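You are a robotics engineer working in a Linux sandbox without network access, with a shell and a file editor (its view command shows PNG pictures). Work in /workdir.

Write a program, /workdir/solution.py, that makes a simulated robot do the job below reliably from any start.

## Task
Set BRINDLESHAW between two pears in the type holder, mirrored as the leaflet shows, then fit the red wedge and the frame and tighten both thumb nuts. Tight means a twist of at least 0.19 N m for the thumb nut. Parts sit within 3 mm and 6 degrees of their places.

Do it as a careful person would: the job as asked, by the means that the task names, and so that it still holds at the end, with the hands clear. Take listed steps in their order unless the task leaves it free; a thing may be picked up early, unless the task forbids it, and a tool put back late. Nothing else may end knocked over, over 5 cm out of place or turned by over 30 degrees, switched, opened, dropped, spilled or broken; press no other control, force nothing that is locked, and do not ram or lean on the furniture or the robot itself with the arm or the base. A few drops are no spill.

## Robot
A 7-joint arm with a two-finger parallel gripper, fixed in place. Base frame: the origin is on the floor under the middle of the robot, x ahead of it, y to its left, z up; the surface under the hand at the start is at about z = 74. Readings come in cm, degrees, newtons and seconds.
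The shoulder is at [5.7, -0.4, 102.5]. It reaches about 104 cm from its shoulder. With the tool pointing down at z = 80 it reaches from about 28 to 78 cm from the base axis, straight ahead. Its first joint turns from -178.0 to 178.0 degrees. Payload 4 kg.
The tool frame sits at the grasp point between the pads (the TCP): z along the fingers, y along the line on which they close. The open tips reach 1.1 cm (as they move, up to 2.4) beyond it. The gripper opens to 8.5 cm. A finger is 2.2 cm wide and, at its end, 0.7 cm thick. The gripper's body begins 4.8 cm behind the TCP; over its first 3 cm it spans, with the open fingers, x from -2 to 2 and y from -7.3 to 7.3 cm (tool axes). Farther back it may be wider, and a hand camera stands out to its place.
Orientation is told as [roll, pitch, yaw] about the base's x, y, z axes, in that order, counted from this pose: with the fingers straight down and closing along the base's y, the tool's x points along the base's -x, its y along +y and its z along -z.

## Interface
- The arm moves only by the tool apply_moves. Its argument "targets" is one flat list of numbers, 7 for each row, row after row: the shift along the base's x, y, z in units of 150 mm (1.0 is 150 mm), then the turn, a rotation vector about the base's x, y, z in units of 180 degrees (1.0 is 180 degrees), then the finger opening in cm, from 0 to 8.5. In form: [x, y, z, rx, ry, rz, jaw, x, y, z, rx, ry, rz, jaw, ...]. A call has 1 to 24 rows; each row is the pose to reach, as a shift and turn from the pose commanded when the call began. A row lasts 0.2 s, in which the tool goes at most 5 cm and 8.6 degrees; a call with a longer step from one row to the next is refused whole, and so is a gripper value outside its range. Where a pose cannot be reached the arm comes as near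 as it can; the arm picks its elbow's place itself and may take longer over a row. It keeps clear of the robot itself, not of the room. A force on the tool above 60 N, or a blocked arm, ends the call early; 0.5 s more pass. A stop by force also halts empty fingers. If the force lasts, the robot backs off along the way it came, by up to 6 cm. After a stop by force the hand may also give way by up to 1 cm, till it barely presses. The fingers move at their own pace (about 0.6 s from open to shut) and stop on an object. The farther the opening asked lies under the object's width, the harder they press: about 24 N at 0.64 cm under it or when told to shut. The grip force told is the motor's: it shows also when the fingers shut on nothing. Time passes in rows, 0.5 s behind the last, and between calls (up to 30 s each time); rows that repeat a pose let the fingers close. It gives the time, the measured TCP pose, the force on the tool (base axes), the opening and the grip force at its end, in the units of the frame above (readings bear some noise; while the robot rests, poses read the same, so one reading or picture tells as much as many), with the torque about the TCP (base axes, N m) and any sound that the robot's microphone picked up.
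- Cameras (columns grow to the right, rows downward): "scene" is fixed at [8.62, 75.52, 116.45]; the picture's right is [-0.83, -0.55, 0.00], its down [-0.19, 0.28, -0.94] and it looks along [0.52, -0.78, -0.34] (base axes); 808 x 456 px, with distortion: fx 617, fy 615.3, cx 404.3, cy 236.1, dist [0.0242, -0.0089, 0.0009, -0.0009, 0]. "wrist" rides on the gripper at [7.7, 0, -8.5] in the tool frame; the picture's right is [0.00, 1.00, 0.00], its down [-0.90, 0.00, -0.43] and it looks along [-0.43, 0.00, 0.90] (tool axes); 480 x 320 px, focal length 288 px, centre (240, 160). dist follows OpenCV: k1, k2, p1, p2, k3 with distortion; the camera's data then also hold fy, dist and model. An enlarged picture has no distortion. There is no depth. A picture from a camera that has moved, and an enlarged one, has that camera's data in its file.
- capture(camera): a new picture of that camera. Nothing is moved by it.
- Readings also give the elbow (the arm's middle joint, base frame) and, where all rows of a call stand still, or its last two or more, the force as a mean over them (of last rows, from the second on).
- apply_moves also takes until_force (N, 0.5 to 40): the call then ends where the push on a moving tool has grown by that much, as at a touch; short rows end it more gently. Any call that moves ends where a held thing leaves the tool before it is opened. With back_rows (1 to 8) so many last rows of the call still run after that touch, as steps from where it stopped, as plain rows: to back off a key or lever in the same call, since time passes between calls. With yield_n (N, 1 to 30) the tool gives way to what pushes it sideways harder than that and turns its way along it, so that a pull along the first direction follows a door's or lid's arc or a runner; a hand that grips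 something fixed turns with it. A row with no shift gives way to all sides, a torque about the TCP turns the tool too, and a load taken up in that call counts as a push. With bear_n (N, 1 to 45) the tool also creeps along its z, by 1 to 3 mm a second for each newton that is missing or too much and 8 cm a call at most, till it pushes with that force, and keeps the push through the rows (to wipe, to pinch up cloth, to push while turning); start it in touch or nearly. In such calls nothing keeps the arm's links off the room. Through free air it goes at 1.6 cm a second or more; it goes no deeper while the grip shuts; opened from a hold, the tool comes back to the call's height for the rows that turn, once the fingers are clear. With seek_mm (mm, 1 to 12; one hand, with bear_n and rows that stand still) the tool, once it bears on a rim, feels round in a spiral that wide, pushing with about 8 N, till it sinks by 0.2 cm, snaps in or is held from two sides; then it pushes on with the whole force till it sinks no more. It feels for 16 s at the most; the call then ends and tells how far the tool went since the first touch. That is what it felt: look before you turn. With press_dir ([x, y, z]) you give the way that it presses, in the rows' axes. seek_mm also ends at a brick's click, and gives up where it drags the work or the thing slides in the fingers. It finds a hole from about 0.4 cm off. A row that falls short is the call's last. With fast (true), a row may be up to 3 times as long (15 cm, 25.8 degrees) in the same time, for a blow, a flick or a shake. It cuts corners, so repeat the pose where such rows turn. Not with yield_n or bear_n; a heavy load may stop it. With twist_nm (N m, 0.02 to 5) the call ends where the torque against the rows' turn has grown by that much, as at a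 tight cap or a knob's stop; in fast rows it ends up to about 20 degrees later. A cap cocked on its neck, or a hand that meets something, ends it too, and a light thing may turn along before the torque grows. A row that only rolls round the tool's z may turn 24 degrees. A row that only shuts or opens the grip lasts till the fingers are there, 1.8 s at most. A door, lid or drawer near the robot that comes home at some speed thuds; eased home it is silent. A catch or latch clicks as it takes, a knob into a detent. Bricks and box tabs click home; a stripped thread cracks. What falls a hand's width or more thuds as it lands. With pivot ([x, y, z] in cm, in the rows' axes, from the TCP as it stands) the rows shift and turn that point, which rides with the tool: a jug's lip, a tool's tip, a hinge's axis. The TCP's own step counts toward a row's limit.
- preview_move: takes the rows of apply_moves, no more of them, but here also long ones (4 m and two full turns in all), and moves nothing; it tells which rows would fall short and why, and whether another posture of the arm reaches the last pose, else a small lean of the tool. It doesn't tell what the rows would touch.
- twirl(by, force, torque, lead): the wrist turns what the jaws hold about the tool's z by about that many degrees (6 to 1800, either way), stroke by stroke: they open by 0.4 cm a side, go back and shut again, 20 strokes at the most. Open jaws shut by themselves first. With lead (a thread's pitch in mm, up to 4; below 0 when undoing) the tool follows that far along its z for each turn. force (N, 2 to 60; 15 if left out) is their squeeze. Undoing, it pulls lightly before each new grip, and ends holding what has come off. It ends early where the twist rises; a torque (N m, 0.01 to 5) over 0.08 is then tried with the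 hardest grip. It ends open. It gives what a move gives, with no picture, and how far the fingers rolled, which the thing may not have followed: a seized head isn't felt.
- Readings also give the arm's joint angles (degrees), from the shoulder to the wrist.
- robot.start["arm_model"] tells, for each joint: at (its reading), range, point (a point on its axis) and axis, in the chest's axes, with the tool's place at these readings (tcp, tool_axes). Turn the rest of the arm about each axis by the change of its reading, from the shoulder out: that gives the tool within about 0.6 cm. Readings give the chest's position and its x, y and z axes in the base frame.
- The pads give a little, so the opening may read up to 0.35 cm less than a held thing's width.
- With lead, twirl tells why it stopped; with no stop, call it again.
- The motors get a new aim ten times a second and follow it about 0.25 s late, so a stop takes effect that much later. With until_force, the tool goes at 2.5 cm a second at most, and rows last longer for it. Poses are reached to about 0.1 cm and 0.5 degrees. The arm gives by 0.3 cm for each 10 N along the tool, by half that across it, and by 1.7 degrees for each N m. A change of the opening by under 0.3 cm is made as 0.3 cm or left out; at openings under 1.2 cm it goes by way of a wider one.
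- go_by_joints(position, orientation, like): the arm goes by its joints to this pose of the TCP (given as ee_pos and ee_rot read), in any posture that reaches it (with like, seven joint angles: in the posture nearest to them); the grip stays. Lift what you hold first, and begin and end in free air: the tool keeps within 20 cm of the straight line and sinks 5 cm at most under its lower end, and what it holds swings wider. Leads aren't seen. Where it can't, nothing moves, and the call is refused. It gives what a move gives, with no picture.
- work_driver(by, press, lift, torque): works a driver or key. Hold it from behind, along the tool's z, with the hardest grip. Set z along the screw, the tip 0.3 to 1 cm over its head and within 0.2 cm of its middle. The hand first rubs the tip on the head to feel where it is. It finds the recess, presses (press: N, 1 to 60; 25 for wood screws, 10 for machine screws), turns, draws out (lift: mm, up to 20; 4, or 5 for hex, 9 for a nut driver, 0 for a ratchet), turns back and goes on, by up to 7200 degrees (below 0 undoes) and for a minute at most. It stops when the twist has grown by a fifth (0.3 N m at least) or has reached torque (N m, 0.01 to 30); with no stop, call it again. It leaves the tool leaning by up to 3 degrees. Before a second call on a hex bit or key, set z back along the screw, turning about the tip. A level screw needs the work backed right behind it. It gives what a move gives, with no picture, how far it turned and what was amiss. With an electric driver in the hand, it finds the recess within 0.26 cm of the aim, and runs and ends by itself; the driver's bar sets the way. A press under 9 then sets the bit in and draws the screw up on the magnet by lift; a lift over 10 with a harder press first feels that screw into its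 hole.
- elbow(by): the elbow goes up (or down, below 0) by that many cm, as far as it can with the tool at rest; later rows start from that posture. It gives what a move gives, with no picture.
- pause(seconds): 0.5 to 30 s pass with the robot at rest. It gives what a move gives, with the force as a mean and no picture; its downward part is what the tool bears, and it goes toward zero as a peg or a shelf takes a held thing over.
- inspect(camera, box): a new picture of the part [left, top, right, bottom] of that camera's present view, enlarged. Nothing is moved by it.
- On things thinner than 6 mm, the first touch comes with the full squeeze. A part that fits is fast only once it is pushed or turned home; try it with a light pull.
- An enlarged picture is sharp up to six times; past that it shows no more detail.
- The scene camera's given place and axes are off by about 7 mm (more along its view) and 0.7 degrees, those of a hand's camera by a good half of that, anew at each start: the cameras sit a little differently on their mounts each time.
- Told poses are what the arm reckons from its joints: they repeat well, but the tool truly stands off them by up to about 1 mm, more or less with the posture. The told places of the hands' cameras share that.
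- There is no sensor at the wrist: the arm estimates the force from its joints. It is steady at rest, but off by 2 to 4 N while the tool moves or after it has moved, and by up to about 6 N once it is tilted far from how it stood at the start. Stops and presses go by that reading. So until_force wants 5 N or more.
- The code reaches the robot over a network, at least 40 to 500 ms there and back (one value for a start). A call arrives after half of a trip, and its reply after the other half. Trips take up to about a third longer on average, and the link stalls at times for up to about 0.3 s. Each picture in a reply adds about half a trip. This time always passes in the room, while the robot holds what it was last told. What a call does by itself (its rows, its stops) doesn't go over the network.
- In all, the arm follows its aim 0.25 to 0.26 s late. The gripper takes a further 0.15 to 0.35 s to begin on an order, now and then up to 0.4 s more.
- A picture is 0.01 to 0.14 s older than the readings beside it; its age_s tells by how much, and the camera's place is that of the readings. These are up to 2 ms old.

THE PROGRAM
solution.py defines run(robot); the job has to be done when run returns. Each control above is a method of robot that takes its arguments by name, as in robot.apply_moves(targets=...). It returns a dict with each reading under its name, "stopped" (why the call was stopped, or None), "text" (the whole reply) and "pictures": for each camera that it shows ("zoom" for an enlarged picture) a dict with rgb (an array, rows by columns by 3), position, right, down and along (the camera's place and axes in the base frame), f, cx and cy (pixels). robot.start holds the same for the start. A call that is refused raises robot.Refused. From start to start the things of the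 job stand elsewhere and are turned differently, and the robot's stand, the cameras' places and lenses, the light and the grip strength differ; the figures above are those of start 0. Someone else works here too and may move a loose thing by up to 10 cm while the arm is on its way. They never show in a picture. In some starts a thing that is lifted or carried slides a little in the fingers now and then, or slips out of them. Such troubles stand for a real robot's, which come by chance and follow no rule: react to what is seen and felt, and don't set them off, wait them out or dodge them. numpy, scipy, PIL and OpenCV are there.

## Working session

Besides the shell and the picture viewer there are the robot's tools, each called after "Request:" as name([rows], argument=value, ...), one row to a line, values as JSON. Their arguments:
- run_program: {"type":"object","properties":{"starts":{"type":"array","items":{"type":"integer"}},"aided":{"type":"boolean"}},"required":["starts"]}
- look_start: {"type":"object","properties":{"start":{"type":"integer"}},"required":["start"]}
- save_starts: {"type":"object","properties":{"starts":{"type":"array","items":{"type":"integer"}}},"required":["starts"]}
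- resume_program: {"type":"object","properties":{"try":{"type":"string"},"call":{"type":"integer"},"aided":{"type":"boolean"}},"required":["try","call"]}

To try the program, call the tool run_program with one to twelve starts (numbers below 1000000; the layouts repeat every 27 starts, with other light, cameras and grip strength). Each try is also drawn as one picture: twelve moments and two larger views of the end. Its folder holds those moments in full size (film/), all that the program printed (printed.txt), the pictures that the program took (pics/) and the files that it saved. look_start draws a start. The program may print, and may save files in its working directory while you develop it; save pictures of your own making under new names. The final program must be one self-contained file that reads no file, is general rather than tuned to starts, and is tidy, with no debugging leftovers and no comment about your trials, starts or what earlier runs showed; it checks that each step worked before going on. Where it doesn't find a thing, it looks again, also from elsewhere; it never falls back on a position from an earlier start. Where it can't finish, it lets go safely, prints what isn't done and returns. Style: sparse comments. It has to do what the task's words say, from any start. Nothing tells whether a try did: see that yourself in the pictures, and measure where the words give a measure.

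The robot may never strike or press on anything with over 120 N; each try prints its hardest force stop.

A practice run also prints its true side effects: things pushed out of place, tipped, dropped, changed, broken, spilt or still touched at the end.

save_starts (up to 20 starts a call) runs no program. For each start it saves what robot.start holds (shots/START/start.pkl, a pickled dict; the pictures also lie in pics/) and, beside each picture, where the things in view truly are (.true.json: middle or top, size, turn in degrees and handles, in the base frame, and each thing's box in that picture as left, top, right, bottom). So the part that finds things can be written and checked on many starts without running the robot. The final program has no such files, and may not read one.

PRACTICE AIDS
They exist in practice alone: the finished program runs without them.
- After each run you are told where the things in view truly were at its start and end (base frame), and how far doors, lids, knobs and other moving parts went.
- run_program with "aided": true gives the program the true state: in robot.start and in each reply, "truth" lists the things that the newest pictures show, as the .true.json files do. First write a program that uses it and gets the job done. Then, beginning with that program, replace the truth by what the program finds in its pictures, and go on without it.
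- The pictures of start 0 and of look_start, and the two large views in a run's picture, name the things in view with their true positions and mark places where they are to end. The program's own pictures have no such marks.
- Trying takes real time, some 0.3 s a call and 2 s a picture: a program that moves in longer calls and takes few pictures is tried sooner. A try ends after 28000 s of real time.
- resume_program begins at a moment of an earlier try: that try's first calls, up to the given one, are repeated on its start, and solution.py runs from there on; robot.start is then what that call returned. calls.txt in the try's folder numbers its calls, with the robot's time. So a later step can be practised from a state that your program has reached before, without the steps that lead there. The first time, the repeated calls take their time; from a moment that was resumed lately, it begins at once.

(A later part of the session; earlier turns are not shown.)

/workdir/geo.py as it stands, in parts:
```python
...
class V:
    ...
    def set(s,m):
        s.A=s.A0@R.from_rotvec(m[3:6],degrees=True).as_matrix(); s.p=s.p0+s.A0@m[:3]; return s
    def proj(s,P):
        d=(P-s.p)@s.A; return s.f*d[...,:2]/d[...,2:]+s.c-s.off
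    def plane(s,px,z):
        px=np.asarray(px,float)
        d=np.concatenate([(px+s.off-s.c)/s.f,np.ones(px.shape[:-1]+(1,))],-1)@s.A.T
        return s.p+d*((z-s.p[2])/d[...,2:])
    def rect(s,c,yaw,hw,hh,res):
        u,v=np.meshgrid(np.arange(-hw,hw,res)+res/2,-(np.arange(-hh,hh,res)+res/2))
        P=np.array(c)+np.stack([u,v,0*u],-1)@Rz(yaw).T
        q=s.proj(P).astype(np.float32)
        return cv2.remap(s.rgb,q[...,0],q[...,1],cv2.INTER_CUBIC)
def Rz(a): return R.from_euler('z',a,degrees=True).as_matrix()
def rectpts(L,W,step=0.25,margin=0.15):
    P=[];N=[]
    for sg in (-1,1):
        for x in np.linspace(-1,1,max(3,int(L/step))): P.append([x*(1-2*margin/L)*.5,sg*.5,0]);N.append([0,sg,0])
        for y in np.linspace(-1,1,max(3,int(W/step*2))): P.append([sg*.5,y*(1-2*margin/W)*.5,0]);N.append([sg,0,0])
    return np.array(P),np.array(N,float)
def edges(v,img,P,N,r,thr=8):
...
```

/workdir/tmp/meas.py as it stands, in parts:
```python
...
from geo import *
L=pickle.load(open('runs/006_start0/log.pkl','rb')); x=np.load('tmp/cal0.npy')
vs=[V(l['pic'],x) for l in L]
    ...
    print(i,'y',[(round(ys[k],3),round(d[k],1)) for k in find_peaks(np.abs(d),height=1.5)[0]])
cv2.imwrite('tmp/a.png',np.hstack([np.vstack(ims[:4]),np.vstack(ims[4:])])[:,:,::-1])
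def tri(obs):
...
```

View /workdir/tmp/b.png

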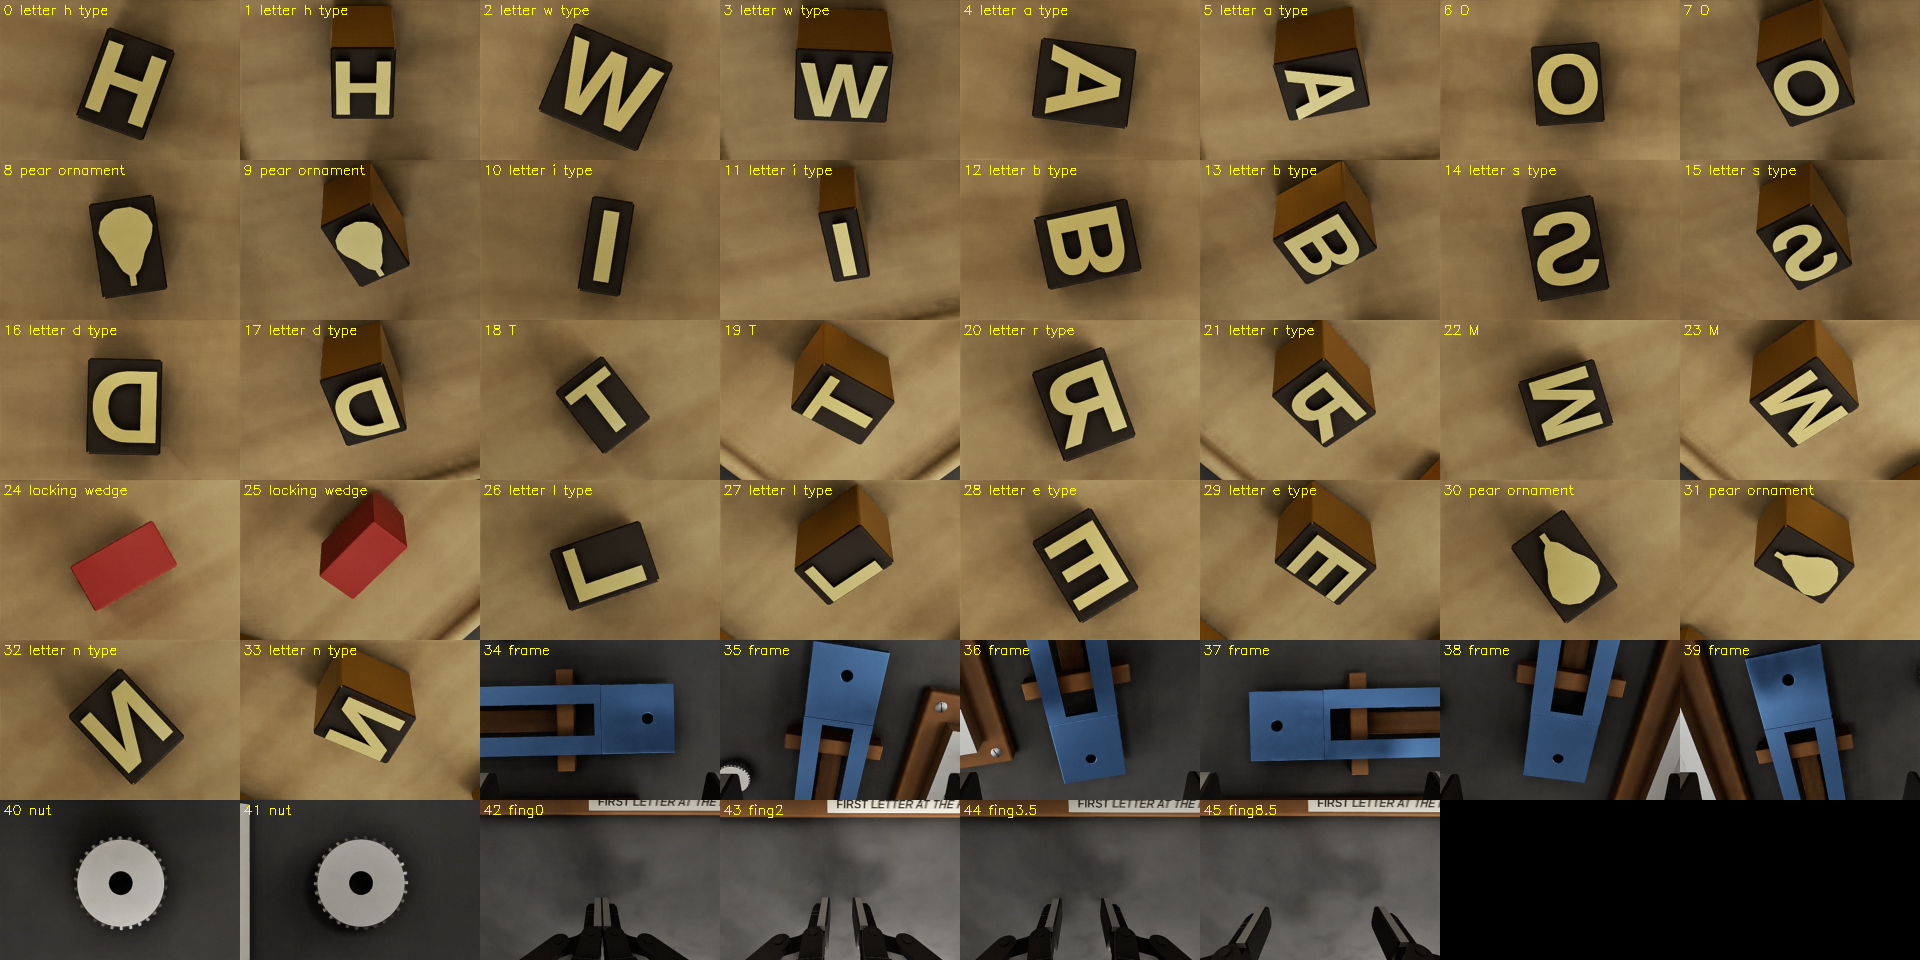

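```bash
cd /workdir; cat > tmp/gly.py <<'E'
import sys; sys.path.insert(0,'.')
from geo import *
import json
L=pickle.load(open('runs/007_start0/log.pkl','rb')); m=np.load('tmp/cal0.npy')
T=json.load(open('shots/0/pics/000_scene.true.json'))['things']
T=T[:14]+[dict(name='O',centre=[57.8,32,0],yaw=-56,size=[1.7]),dict(name='M',centre=[56.7,-35.4,0],yaw=-15,size=[1.8]),dict(name='T',centre=[45.5,-33.2,0],yaw=-87,size=[1.5])]
T=sorted(T,key=lambda t:-t['centre'][1])
out={};ims=[]
U,N=rectpts(2,2,.1,.2)
for k,t in enumerate(T):
    vs=[V(L[2*k]['pic'],m),V(L[2*k+1]['pic'],m)]
    n=t['name']; n=n[7].upper() if n.startswith('letter') else '*' if n[0]=='p' else 'wedge' if n[0]=='l' else n
    x=np.r_[t['centre'][:2],76.5,t['yaw'],t['size'][0],2.0]
    if len(t['name'])==1:
        d=(vs[0].rgb[...,0]<75).astype(np.uint8); c=max(cv2.findContours(d,0,1)[0],key=cv2.contourArea)
        b=vs[0].plane(cv2.boxPoints(cv2.minAreaRect(c)),76.5); x[:2]=b.mean(0)[:2]; e=[b[1]-b[0],b[2]-b[1]]; e=min(e,key=np.linalg.norm)
        a=np.degrees(np.arctan2(e[1],e[0])); x[3]=a+180*round((x[3]-a)/180); x[4]=np.linalg.norm(e)
    def model(x): return x[:3]+(U*[x[4],x[5],0])@Rz(x[3]).T, N@Rz(x[3]).T
    for r in (.15,.08,.05):
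        P,NN=model(x)
        if n=='wedge': E=[edges(vs[0],-vs[0].rgb[...,1],P,NN,r,4),edges(vs[1],-vs[1].rgb[...,1],P,NN,r,8)]
        else: E=[edges(v,-v.rgb[...,0],P,NN,r,4) for v in vs]
        def res(x):
            P,_=model(x); return np.concatenate([((v.proj(P[e[0]])-e[1][e[0]])*e[2][e[0]]).sum(1)/e[3][e[0]] for v,e in zip(vs,E)])
        x=least_squares(res,x,loss='cauchy',f_scale=.01).x
    s=''
    if n!='wedge':
        zs=np.arange(.1,.35,.01)
        def mk(v,dz): 
            g=v.rect(x[:3]+[0,0,dz],x[3],x[4]/2,1,.01)[...,1]; return g
        sc=[np.corrcoef(np.clip(mk(vs[0],dz),60,130).ravel(),np.clip(mk(vs[1],dz),60,130).ravel())[0,1] for dz in zs]
        s=f'glyph dz {zs[np.argmax(sc)]:.2f}'
        g=vs[0].rect(x[:3]+[0,0,.2],x[3],1.2,1.2,.002); out.setdefault(n,[]).append((g,x)); ims.append(cv2.resize(g,(240,240),interpolation=cv2.INTER_AREA))
    print(n,x,s,'off',x[:2]-t['centre'][:2],round(x[3]-t['yaw'],1))
pickle.dump({n:[(g[0][...,1].astype(np.float16),g[1]) for g in v] for n,v in out.items()},open('tmp/gl.pkl','wb'))
cv2.imwrite('tmp/a.png',np.vstack([np.hstack(ims[:8]),np.hstack(ims[8:])])[:,:,::-1])
# frame
vs=[V(l['pic'],m) for l in L if l['name']=='frame']
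U,N=rectpts(31.6,4.6); U2,N2=rectpts(21,2.1); a=np.radians(np.arange(0,360,10)); Cc=np.c_[np.cos(a),np.sin(a),0*a]
x=np.r_[66,-9.1,76,-89,31.6,4.6,21,2.1,14,.37]
def model(x): return x[:3]+np.r_[U*[x[4],x[5],0],U2*[x[6],x[7],0],Cc*x[9]+[x[8],0,0],Cc*x[9]-[x[8],0,0]]@Rz(x[3]).T, np.r_[N,-N2,-Cc,-Cc]@Rz(x[3]).T
for r in (.4,.2,.1):
    P,NN=model(x); E=[edges(v,v.rgb[...,2]-.5*v.rgb[...,0],P,NN,r,6) for v in vs]
    def res(x):
        P,_=model(x); return np.concatenate([((v.proj(P[e[0]])-e[1][e[0]])*e[2][e[0]]).sum(1)/e[3][e[0]] for v,e in zip(vs,E)])
    x=least_squares(res,x,loss='cauchy',f_scale=.02).x
print('frame',x)
vs=[V(l['pic'],m) for l in L if l['name']=='nut']
x=np.r_[75.7,3.1,75,1.2,.3]
def model(x): return np.r_[x[:2],75.]+np.r_[Cc*x[3],Cc*x[4]], np.r_[Cc,-Cc]
for r in (.25,.1):
    P,NN=model(x); E=[edges(v,v.rgb[...,1],P,NN,r,6) for v in vs]
    x=least_squares(res,x,loss='cauchy',f_scale=.02).x
print('nut',x)
E
python3 tmp/gly.py
```

```text
H [ 55.439  37.166  76.493 -76.307   1.493   1.992] glyph dz 0.20 off [0.039 0.066] -0.3
W [ 50.268  34.768  76.509 -78.229   2.215   1.995] glyph dz 0.20 off [-0.032  0.068] -0.2
A [  45.074   32.351   76.455 -151.594    1.67     2.   ] glyph dz 0.20 off [-0.026  0.051] 0.4
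O [ 57.861  31.929  76.465 -57.066   1.8     1.997] glyph dz 0.22 off [ 0.061 -0.071] -1.1
* [ 52.775  29.63   76.678 127.894   1.348   1.964] glyph dz 0.10 off [0.075 0.03 ] -0.1
I [ 47.471  27.194  76.471 -69.112   0.903   1.997] glyph dz 0.19 off [-0.029 -0.006] -0.1
B [60.194 26.817 76.458 35.728  1.547  1.999] glyph dz 0.22 off [-0.006  0.017] -0.3
S [ 55.006  24.415  76.461 -55.779   1.517   1.996] glyph dz 0.18 off [-0.094  0.015] 0.2
D [ 49.892  22.028  76.545 -67.651   1.541   1.988] glyph dz 0.20 off [-0.008  0.028] 0.3
T [ 45.507 -33.167  76.582 -88.209   1.489   1.985] glyph dz 0.19 off [0.007 0.033] -1.2
R [  51.087  -34.281   76.587 -103.921    1.588    1.986] glyph dz 0.11 off [-0.013  0.019] 0.1
M [  56.818  -35.427   76.505 -104.771    1.995    1.992] glyph dz 0.17 off [ 0.118 -0.027] -89.8
wedge [ 44.384 -38.724  76.321 -11.746   1.097   1.994]  off [-0.016  0.076] 0.3
L [ 49.948 -39.867  76.466 160.096   1.347   1.997] glyph dz 0.19 off [-0.052  0.033] 0.1
E [ 55.571 -40.965  76.474 -95.642   1.436   1.994] glyph dz 0.12 off [-0.029  0.035] 0.4
* [ 48.849 -45.442  76.483 -97.329   1.367   1.995] glyph dz 0.14 off [-0.051  0.058] -0.3
N [ 54.451 -46.566  76.503  92.556   1.493   1.982] glyph dz 0.21 off [-0.049  0.034] -0.4
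frame [ 65.943  -9.03   75.952 -88.995  31.546   4.607  20.926   2.1    13.995   0.364]
nut [ 75.688   3.151 -30.039   1.207   0.327][ WARN:0@4.785] global loadsave.cpp:1063 imwrite_ Unsupported depth image for selected encoder is fallbacked to CV_8U.
```

View /workdir/tmp/a.png

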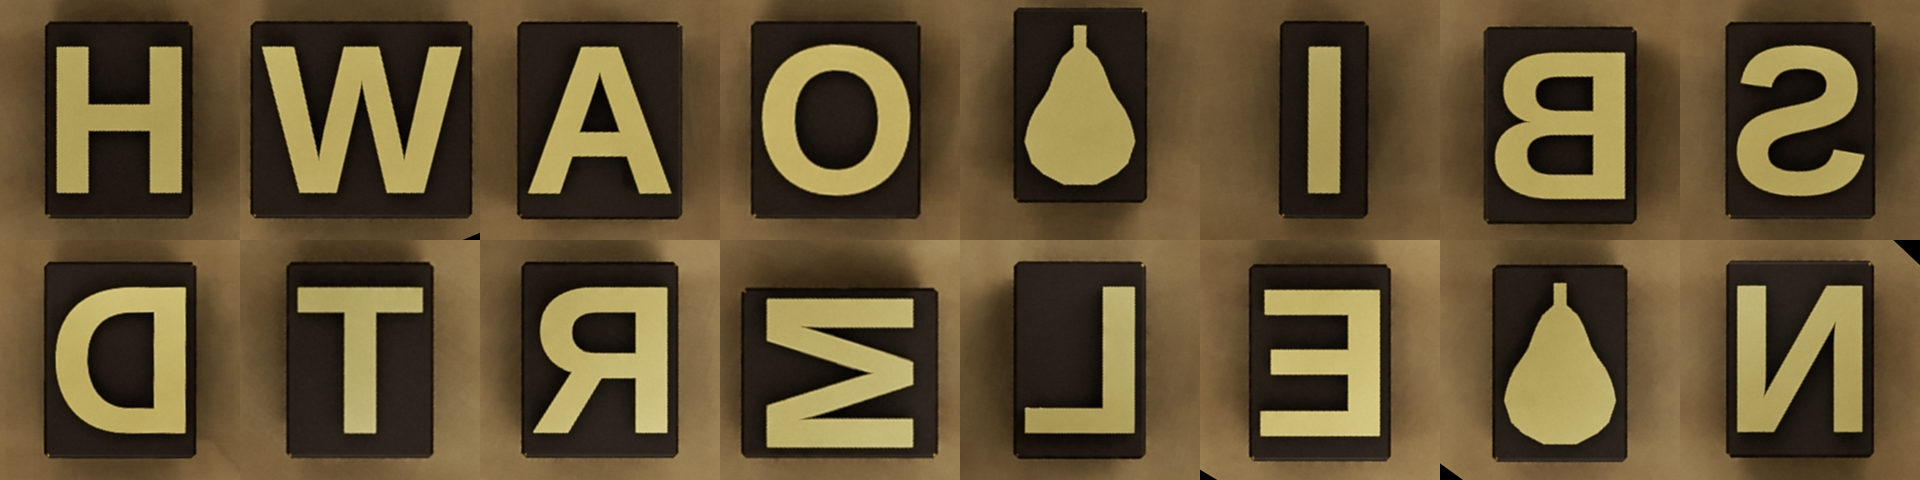

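```bash
cd /workdir; cat > tmp/gly2.py <<'E'
import sys; sys.path.insert(0,'.')
from geo import *
import json
from scipy.ndimage import grey_dilation, gaussian_filter
L=pickle.load(open('runs/007_start0/log.pkl','rb')); m=np.load('tmp/cal0.npy')
T=json.load(open('shots/0/pics/000_scene.true.json'))['things']
T=T[:14]+[dict(name='O',centre=[57.86,31.93,0],yaw=-57,size=[1.7]),dict(name='M',centre=[56.8,-35.45,0],yaw=-14.8,size=[1.7]),dict(name='T',centre=[45.5,-33.17,0],yaw=-88,size=[1.5])]
T=sorted(T,key=lambda t:-t['centre'][1])
out={};ims=[]
U,N=rectpts(2,2,.1,.2)
def refine(c,tol):
    idx=[int(np.argmin(((c-p)**2).sum(1))) for p in cv2.approxPolyDP(c.astype(np.float32),tol,True)[:,0]]
    # merge near corners, then intersect fitted lines
    n=len(c); segs=[]
    for a,b in zip(idx,idx[1:]+idx[:1]):
        pts=c[np.arange(a,b if b>a else b+n)%n]
        if np.linalg.norm(pts[-1]-pts[0])<0.05: continue
        k=min(len(pts)//4,12); q=pts[k:len(pts)-k]; mu=q.mean(0); d=np.linalg.svd(q-mu)[2][0]; segs.append((mu,d,pts[0],pts[-1]))
    P=[]
    for s,t in zip(segs[-1:]+segs[:-1],segs):
        mid=(s[3]+t[2])/2
        M=np.array([s[1],-t[1]]).T
        if abs(np.linalg.det(M))>.1:
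            p=s[0]+s[1]*np.linalg.solve(M,t[0]-s[0])[0]
            if np.linalg.norm(p-mid)<.1: mid=p
        P.append(mid)
    return np.array(P)
for k,t in enumerate(T):
    v=V(L[2*k]['pic'],m)
    n=t['name']; n=n[7].upper() if n.startswith('letter') else '*' if n[0]=='p' else 'wedge' if n[0]=='l' else n
    if n=='wedge': continue
    x=np.r_[t['centre'][:2],76.5,t['yaw'],t['size'][0]]
    def model(x): return x[:3]+(U*[x[4],2,0])@Rz(x[3]).T, N@Rz(x[3]).T
    for r in (.12,.08,.05):
        P,NN=model(x); e=edges(v,-v.rgb[...,0],P,NN,r,4)
        def res(x):
            P,_=model(x); return ((v.proj(P[e[0]])-e[1][e[0]])*e[2][e[0]]).sum(1)/e[3][e[0]]
        x=least_squares(res,x,loss='cauchy',f_scale=.01).x
    g=v.rect(x[:3]+[0,0,.2],x[3],1.2,1.2,.002)[...,1]
    inner=np.zeros(g.shape,bool); hw=int((x[4]/2-.04)/.002); inner[120:1080,600-hw:600+hw]=1
    hi=np.percentile(g[inner],85); lo=np.percentile(g[inner],20)
    mk=((gaussian_filter(g,2)>(hi+lo)/2)&inner).astype(np.uint8)
    cs,h=cv2.findContours(mk,cv2.RETR_CCOMP,cv2.CHAIN_APPROX_NONE)
    polys=[]
    for c,hh in zip(cs,h[0]):
        if cv2.contourArea(c)<2000: continue
        c=(c[:,0]+.5-600)*[.002,-.002]
        P=refine(c,.011)
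        area=np.sum(P[:,0]*np.roll(P[:,1],-1)-P[:,1]*np.roll(P[:,0],-1))
        if (area>0)!=(hh[3]<0): P=P[::-1]
        polys.append(P)
    A=np.vstack(polys); print(n,x,len(A),'mid',(A.max(0)+A.min(0))/2,'ext',np.ptp(A,axis=0),'margin',round(x[4]-np.ptp(A[:,0]),3))
    out[n]=(x[4],polys)
    im=cv2.cvtColor(cv2.resize(g,(240,240),interpolation=cv2.INTER_AREA).astype(np.uint8),cv2.COLOR_GRAY2BGR)
    cv2.polylines(im,[np.round((p*[100,-100]+119.5)*16).astype(np.int32) for p in polys],True,(0,0,255),1,cv2.LINE_AA,4); ims.append(im)
    if n=='N': print(polys[0])
pickle.dump(out,open('tmp/gl.pkl','wb'))
print(sum(out[c][0] for c in '*BRINDLESHAW*'))
cv2.imwrite('tmp/a.png',np.vstack([np.hstack(ims[:8]),np.hstack(ims[8:])]))
E
python3 tmp/gly2.py
```

```text
H [ 55.438  37.174  76.435 -76.293   1.498] 12 mid [0.001 0.001] ext [1.254 1.467] margin 0.244
W [ 50.272  34.751  76.473 -78.265   2.247] 13 mid [0.    0.001] ext [2.004 1.465] margin 0.244
A [  45.074   32.354   76.448 -151.639    1.672] 12 mid [-0.001  0.   ] ext [1.436 1.467] margin 0.236
O [ 57.839  31.961  76.449 -57.071   1.718] 48 mid [0.001 0.001] ext [1.486 1.512] margin 0.232
* [ 52.657  29.533  76.426 127.867   1.369] 22 mid [0.001 0.001] ext [1.126 1.62 ] margin 0.243
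I [ 47.485  27.154  76.465 -69.454   0.9  ] 4 mid [0.    0.001] ext [0.32  1.466] margin 0.58
B [60.228 26.77  76.428 35.721  1.551] 41 mid [0. 0.] ext [1.302 1.468] margin 0.249
S [ 55.002  24.405  76.408 -55.788   1.519] 52 mid [0.005 0.005] ext [1.287 1.511] margin 0.232
D [ 49.891  22.02   76.462 -67.724   1.548] 29 mid [0.001 0.002] ext [1.306 1.467] margin 0.242
T [ 45.501 -33.17   76.467 -88.258   1.499] 8 mid [0.001 0.001] ext [1.258 1.47 ] margin 0.241
R [  51.082  -34.283   76.459 -103.918    1.6  ] 27 mid [-0.002  0.   ] ext [1.362 1.468] margin 0.238
M [ 56.689 -35.393  76.44  -14.795   1.729] 14 mid [-0.001 -0.002] ext [1.496 1.472] margin 0.233
L [ 49.948 -39.867  76.44  159.994   1.341] 6 mid [0.001 0.002] ext [1.098 1.468] margin 0.243
E [ 55.539 -40.964  76.427 -95.656   1.438] 12 mid [0.001 0.   ] ext [1.2   1.466] margin 0.238
* [ 48.81  -45.439  76.442 -97.355   1.369] 21 mid [0.002 0.001] ext [1.125 1.617] margin 0.244
N [ 54.438 -46.569  76.457  92.523   1.498] 10 mid [-0.001 -0.   ] ext [1.257 1.467] margin 0.242
[[-0.629  0.733]
 [-0.627 -0.734]
 [-0.258 -0.733]
 [ 0.344  0.339]
 [ 0.341 -0.734]
 [ 0.625 -0.732]
 [ 0.627  0.732]
 [ 0.267  0.732]
 [-0.346 -0.353]
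 [-0.339  0.732]]
19.54978374658139
```

View /workdir/tmp/a.png

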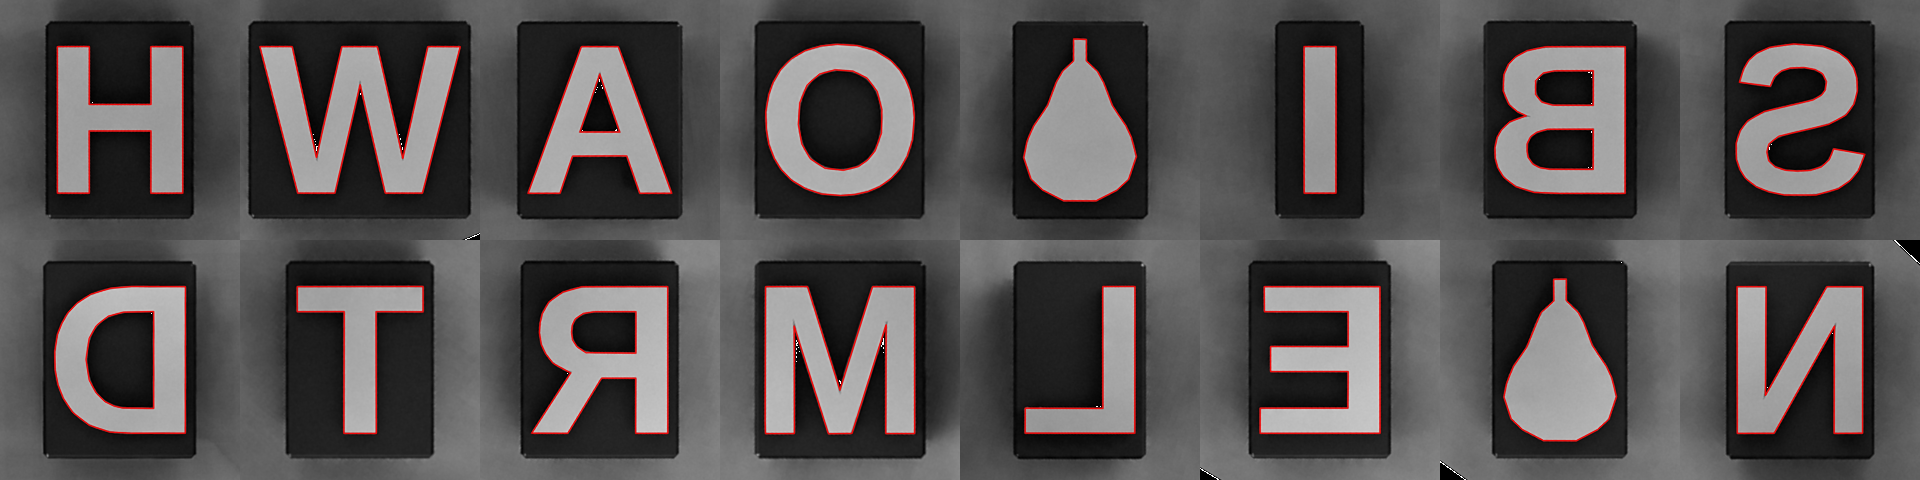

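```bash
cd /workdir; cat > tmp/w.py <<'E'
import sys; sys.path.insert(0,'.')
from geo import *
import json
m=np.load('tmp/cal0.npy')
def load(f):
    d=json.load(open(f+'.json')); d['rgb']=cv2.imread(f+'.png')[:,:,::-1]; return V(d,m)
# wedge: corners clicked in the 1.2x montage
v=load('runs/005_start0/pics/023_zoom'); C=np.array([44.384,-38.724,76.35]); Q=Rz(-11.75)
def onplane(v,px,axis,val):
    P=v.plane(px,76.); o=(v.p-C)@Q; d=(P-C)@Q-o; return o+d*((val-o[axis])/d[axis])
for p in [(1412,978),(1517,991),(1412,866),(1512,882),(1434,841),(1487,849)]:
    print(onplane(v,((p[0]-1152)/1.2,(p[1]-768)/1.2),1,-1.0))
v=load('runs/005_start0/pics/026_zoom')
for p in [(771,1391),(965,1394),(773,1281),(959,1285)]:
    print(onplane(v,((p[0]-1152)/1.2+480,(p[1]-1152)/1.2),0,.55))
for p in [(783,1263),(948,1266)]:
    print(onplane(v,((p[0]-1152)/1.2+480,(p[1]-1152)/1.2),0,.3))
a=load('runs/004_start0/pics/011_wrist'); b=load('runs/004_start0/pics/000_scene'); b.set(np.zeros(6))
k=2424/1988
for pa,pb in [(((1449*k-1616),(993*k-912)),(204*k,92*k)),(((1452*k-1616),(838*k-912)),(248*k,216*k)),(((1658*k-1616),(839*k-912)),(61*k,305*k))]:
    r=least_squares(lambda P:np.r_[a.proj(P)-pa,b.proj(P)-pb],[85,10,85]); print(r.x,r.fun)
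E
python3 tmp/w.py
```

```text
[ 0.573 -1.     0.087]
[-0.492 -1.     0.082]
[ 0.573 -1.    -1.406]
[-0.488 -1.    -1.373]
[ 0.338 -1.    -1.803]
[-0.231 -1.    -1.793]
[ 0.55   0.97  -0.026]
[ 0.55  -0.991 -0.032]
[ 0.55   0.981 -1.51 ]
[ 0.55  -0.984 -1.505]
[ 0.3    0.883 -1.994]
[ 0.3   -0.901 -1.999]
[ 88.829   2.422 101.053] [ 0.095 -2.428 -0.323 -3.12 ]
[79.414  1.058 74.264] [0.788 2.11  1.931 1.508]
[79.177 43.111 74.533] [0.107 0.445 0.204 0.264]
```

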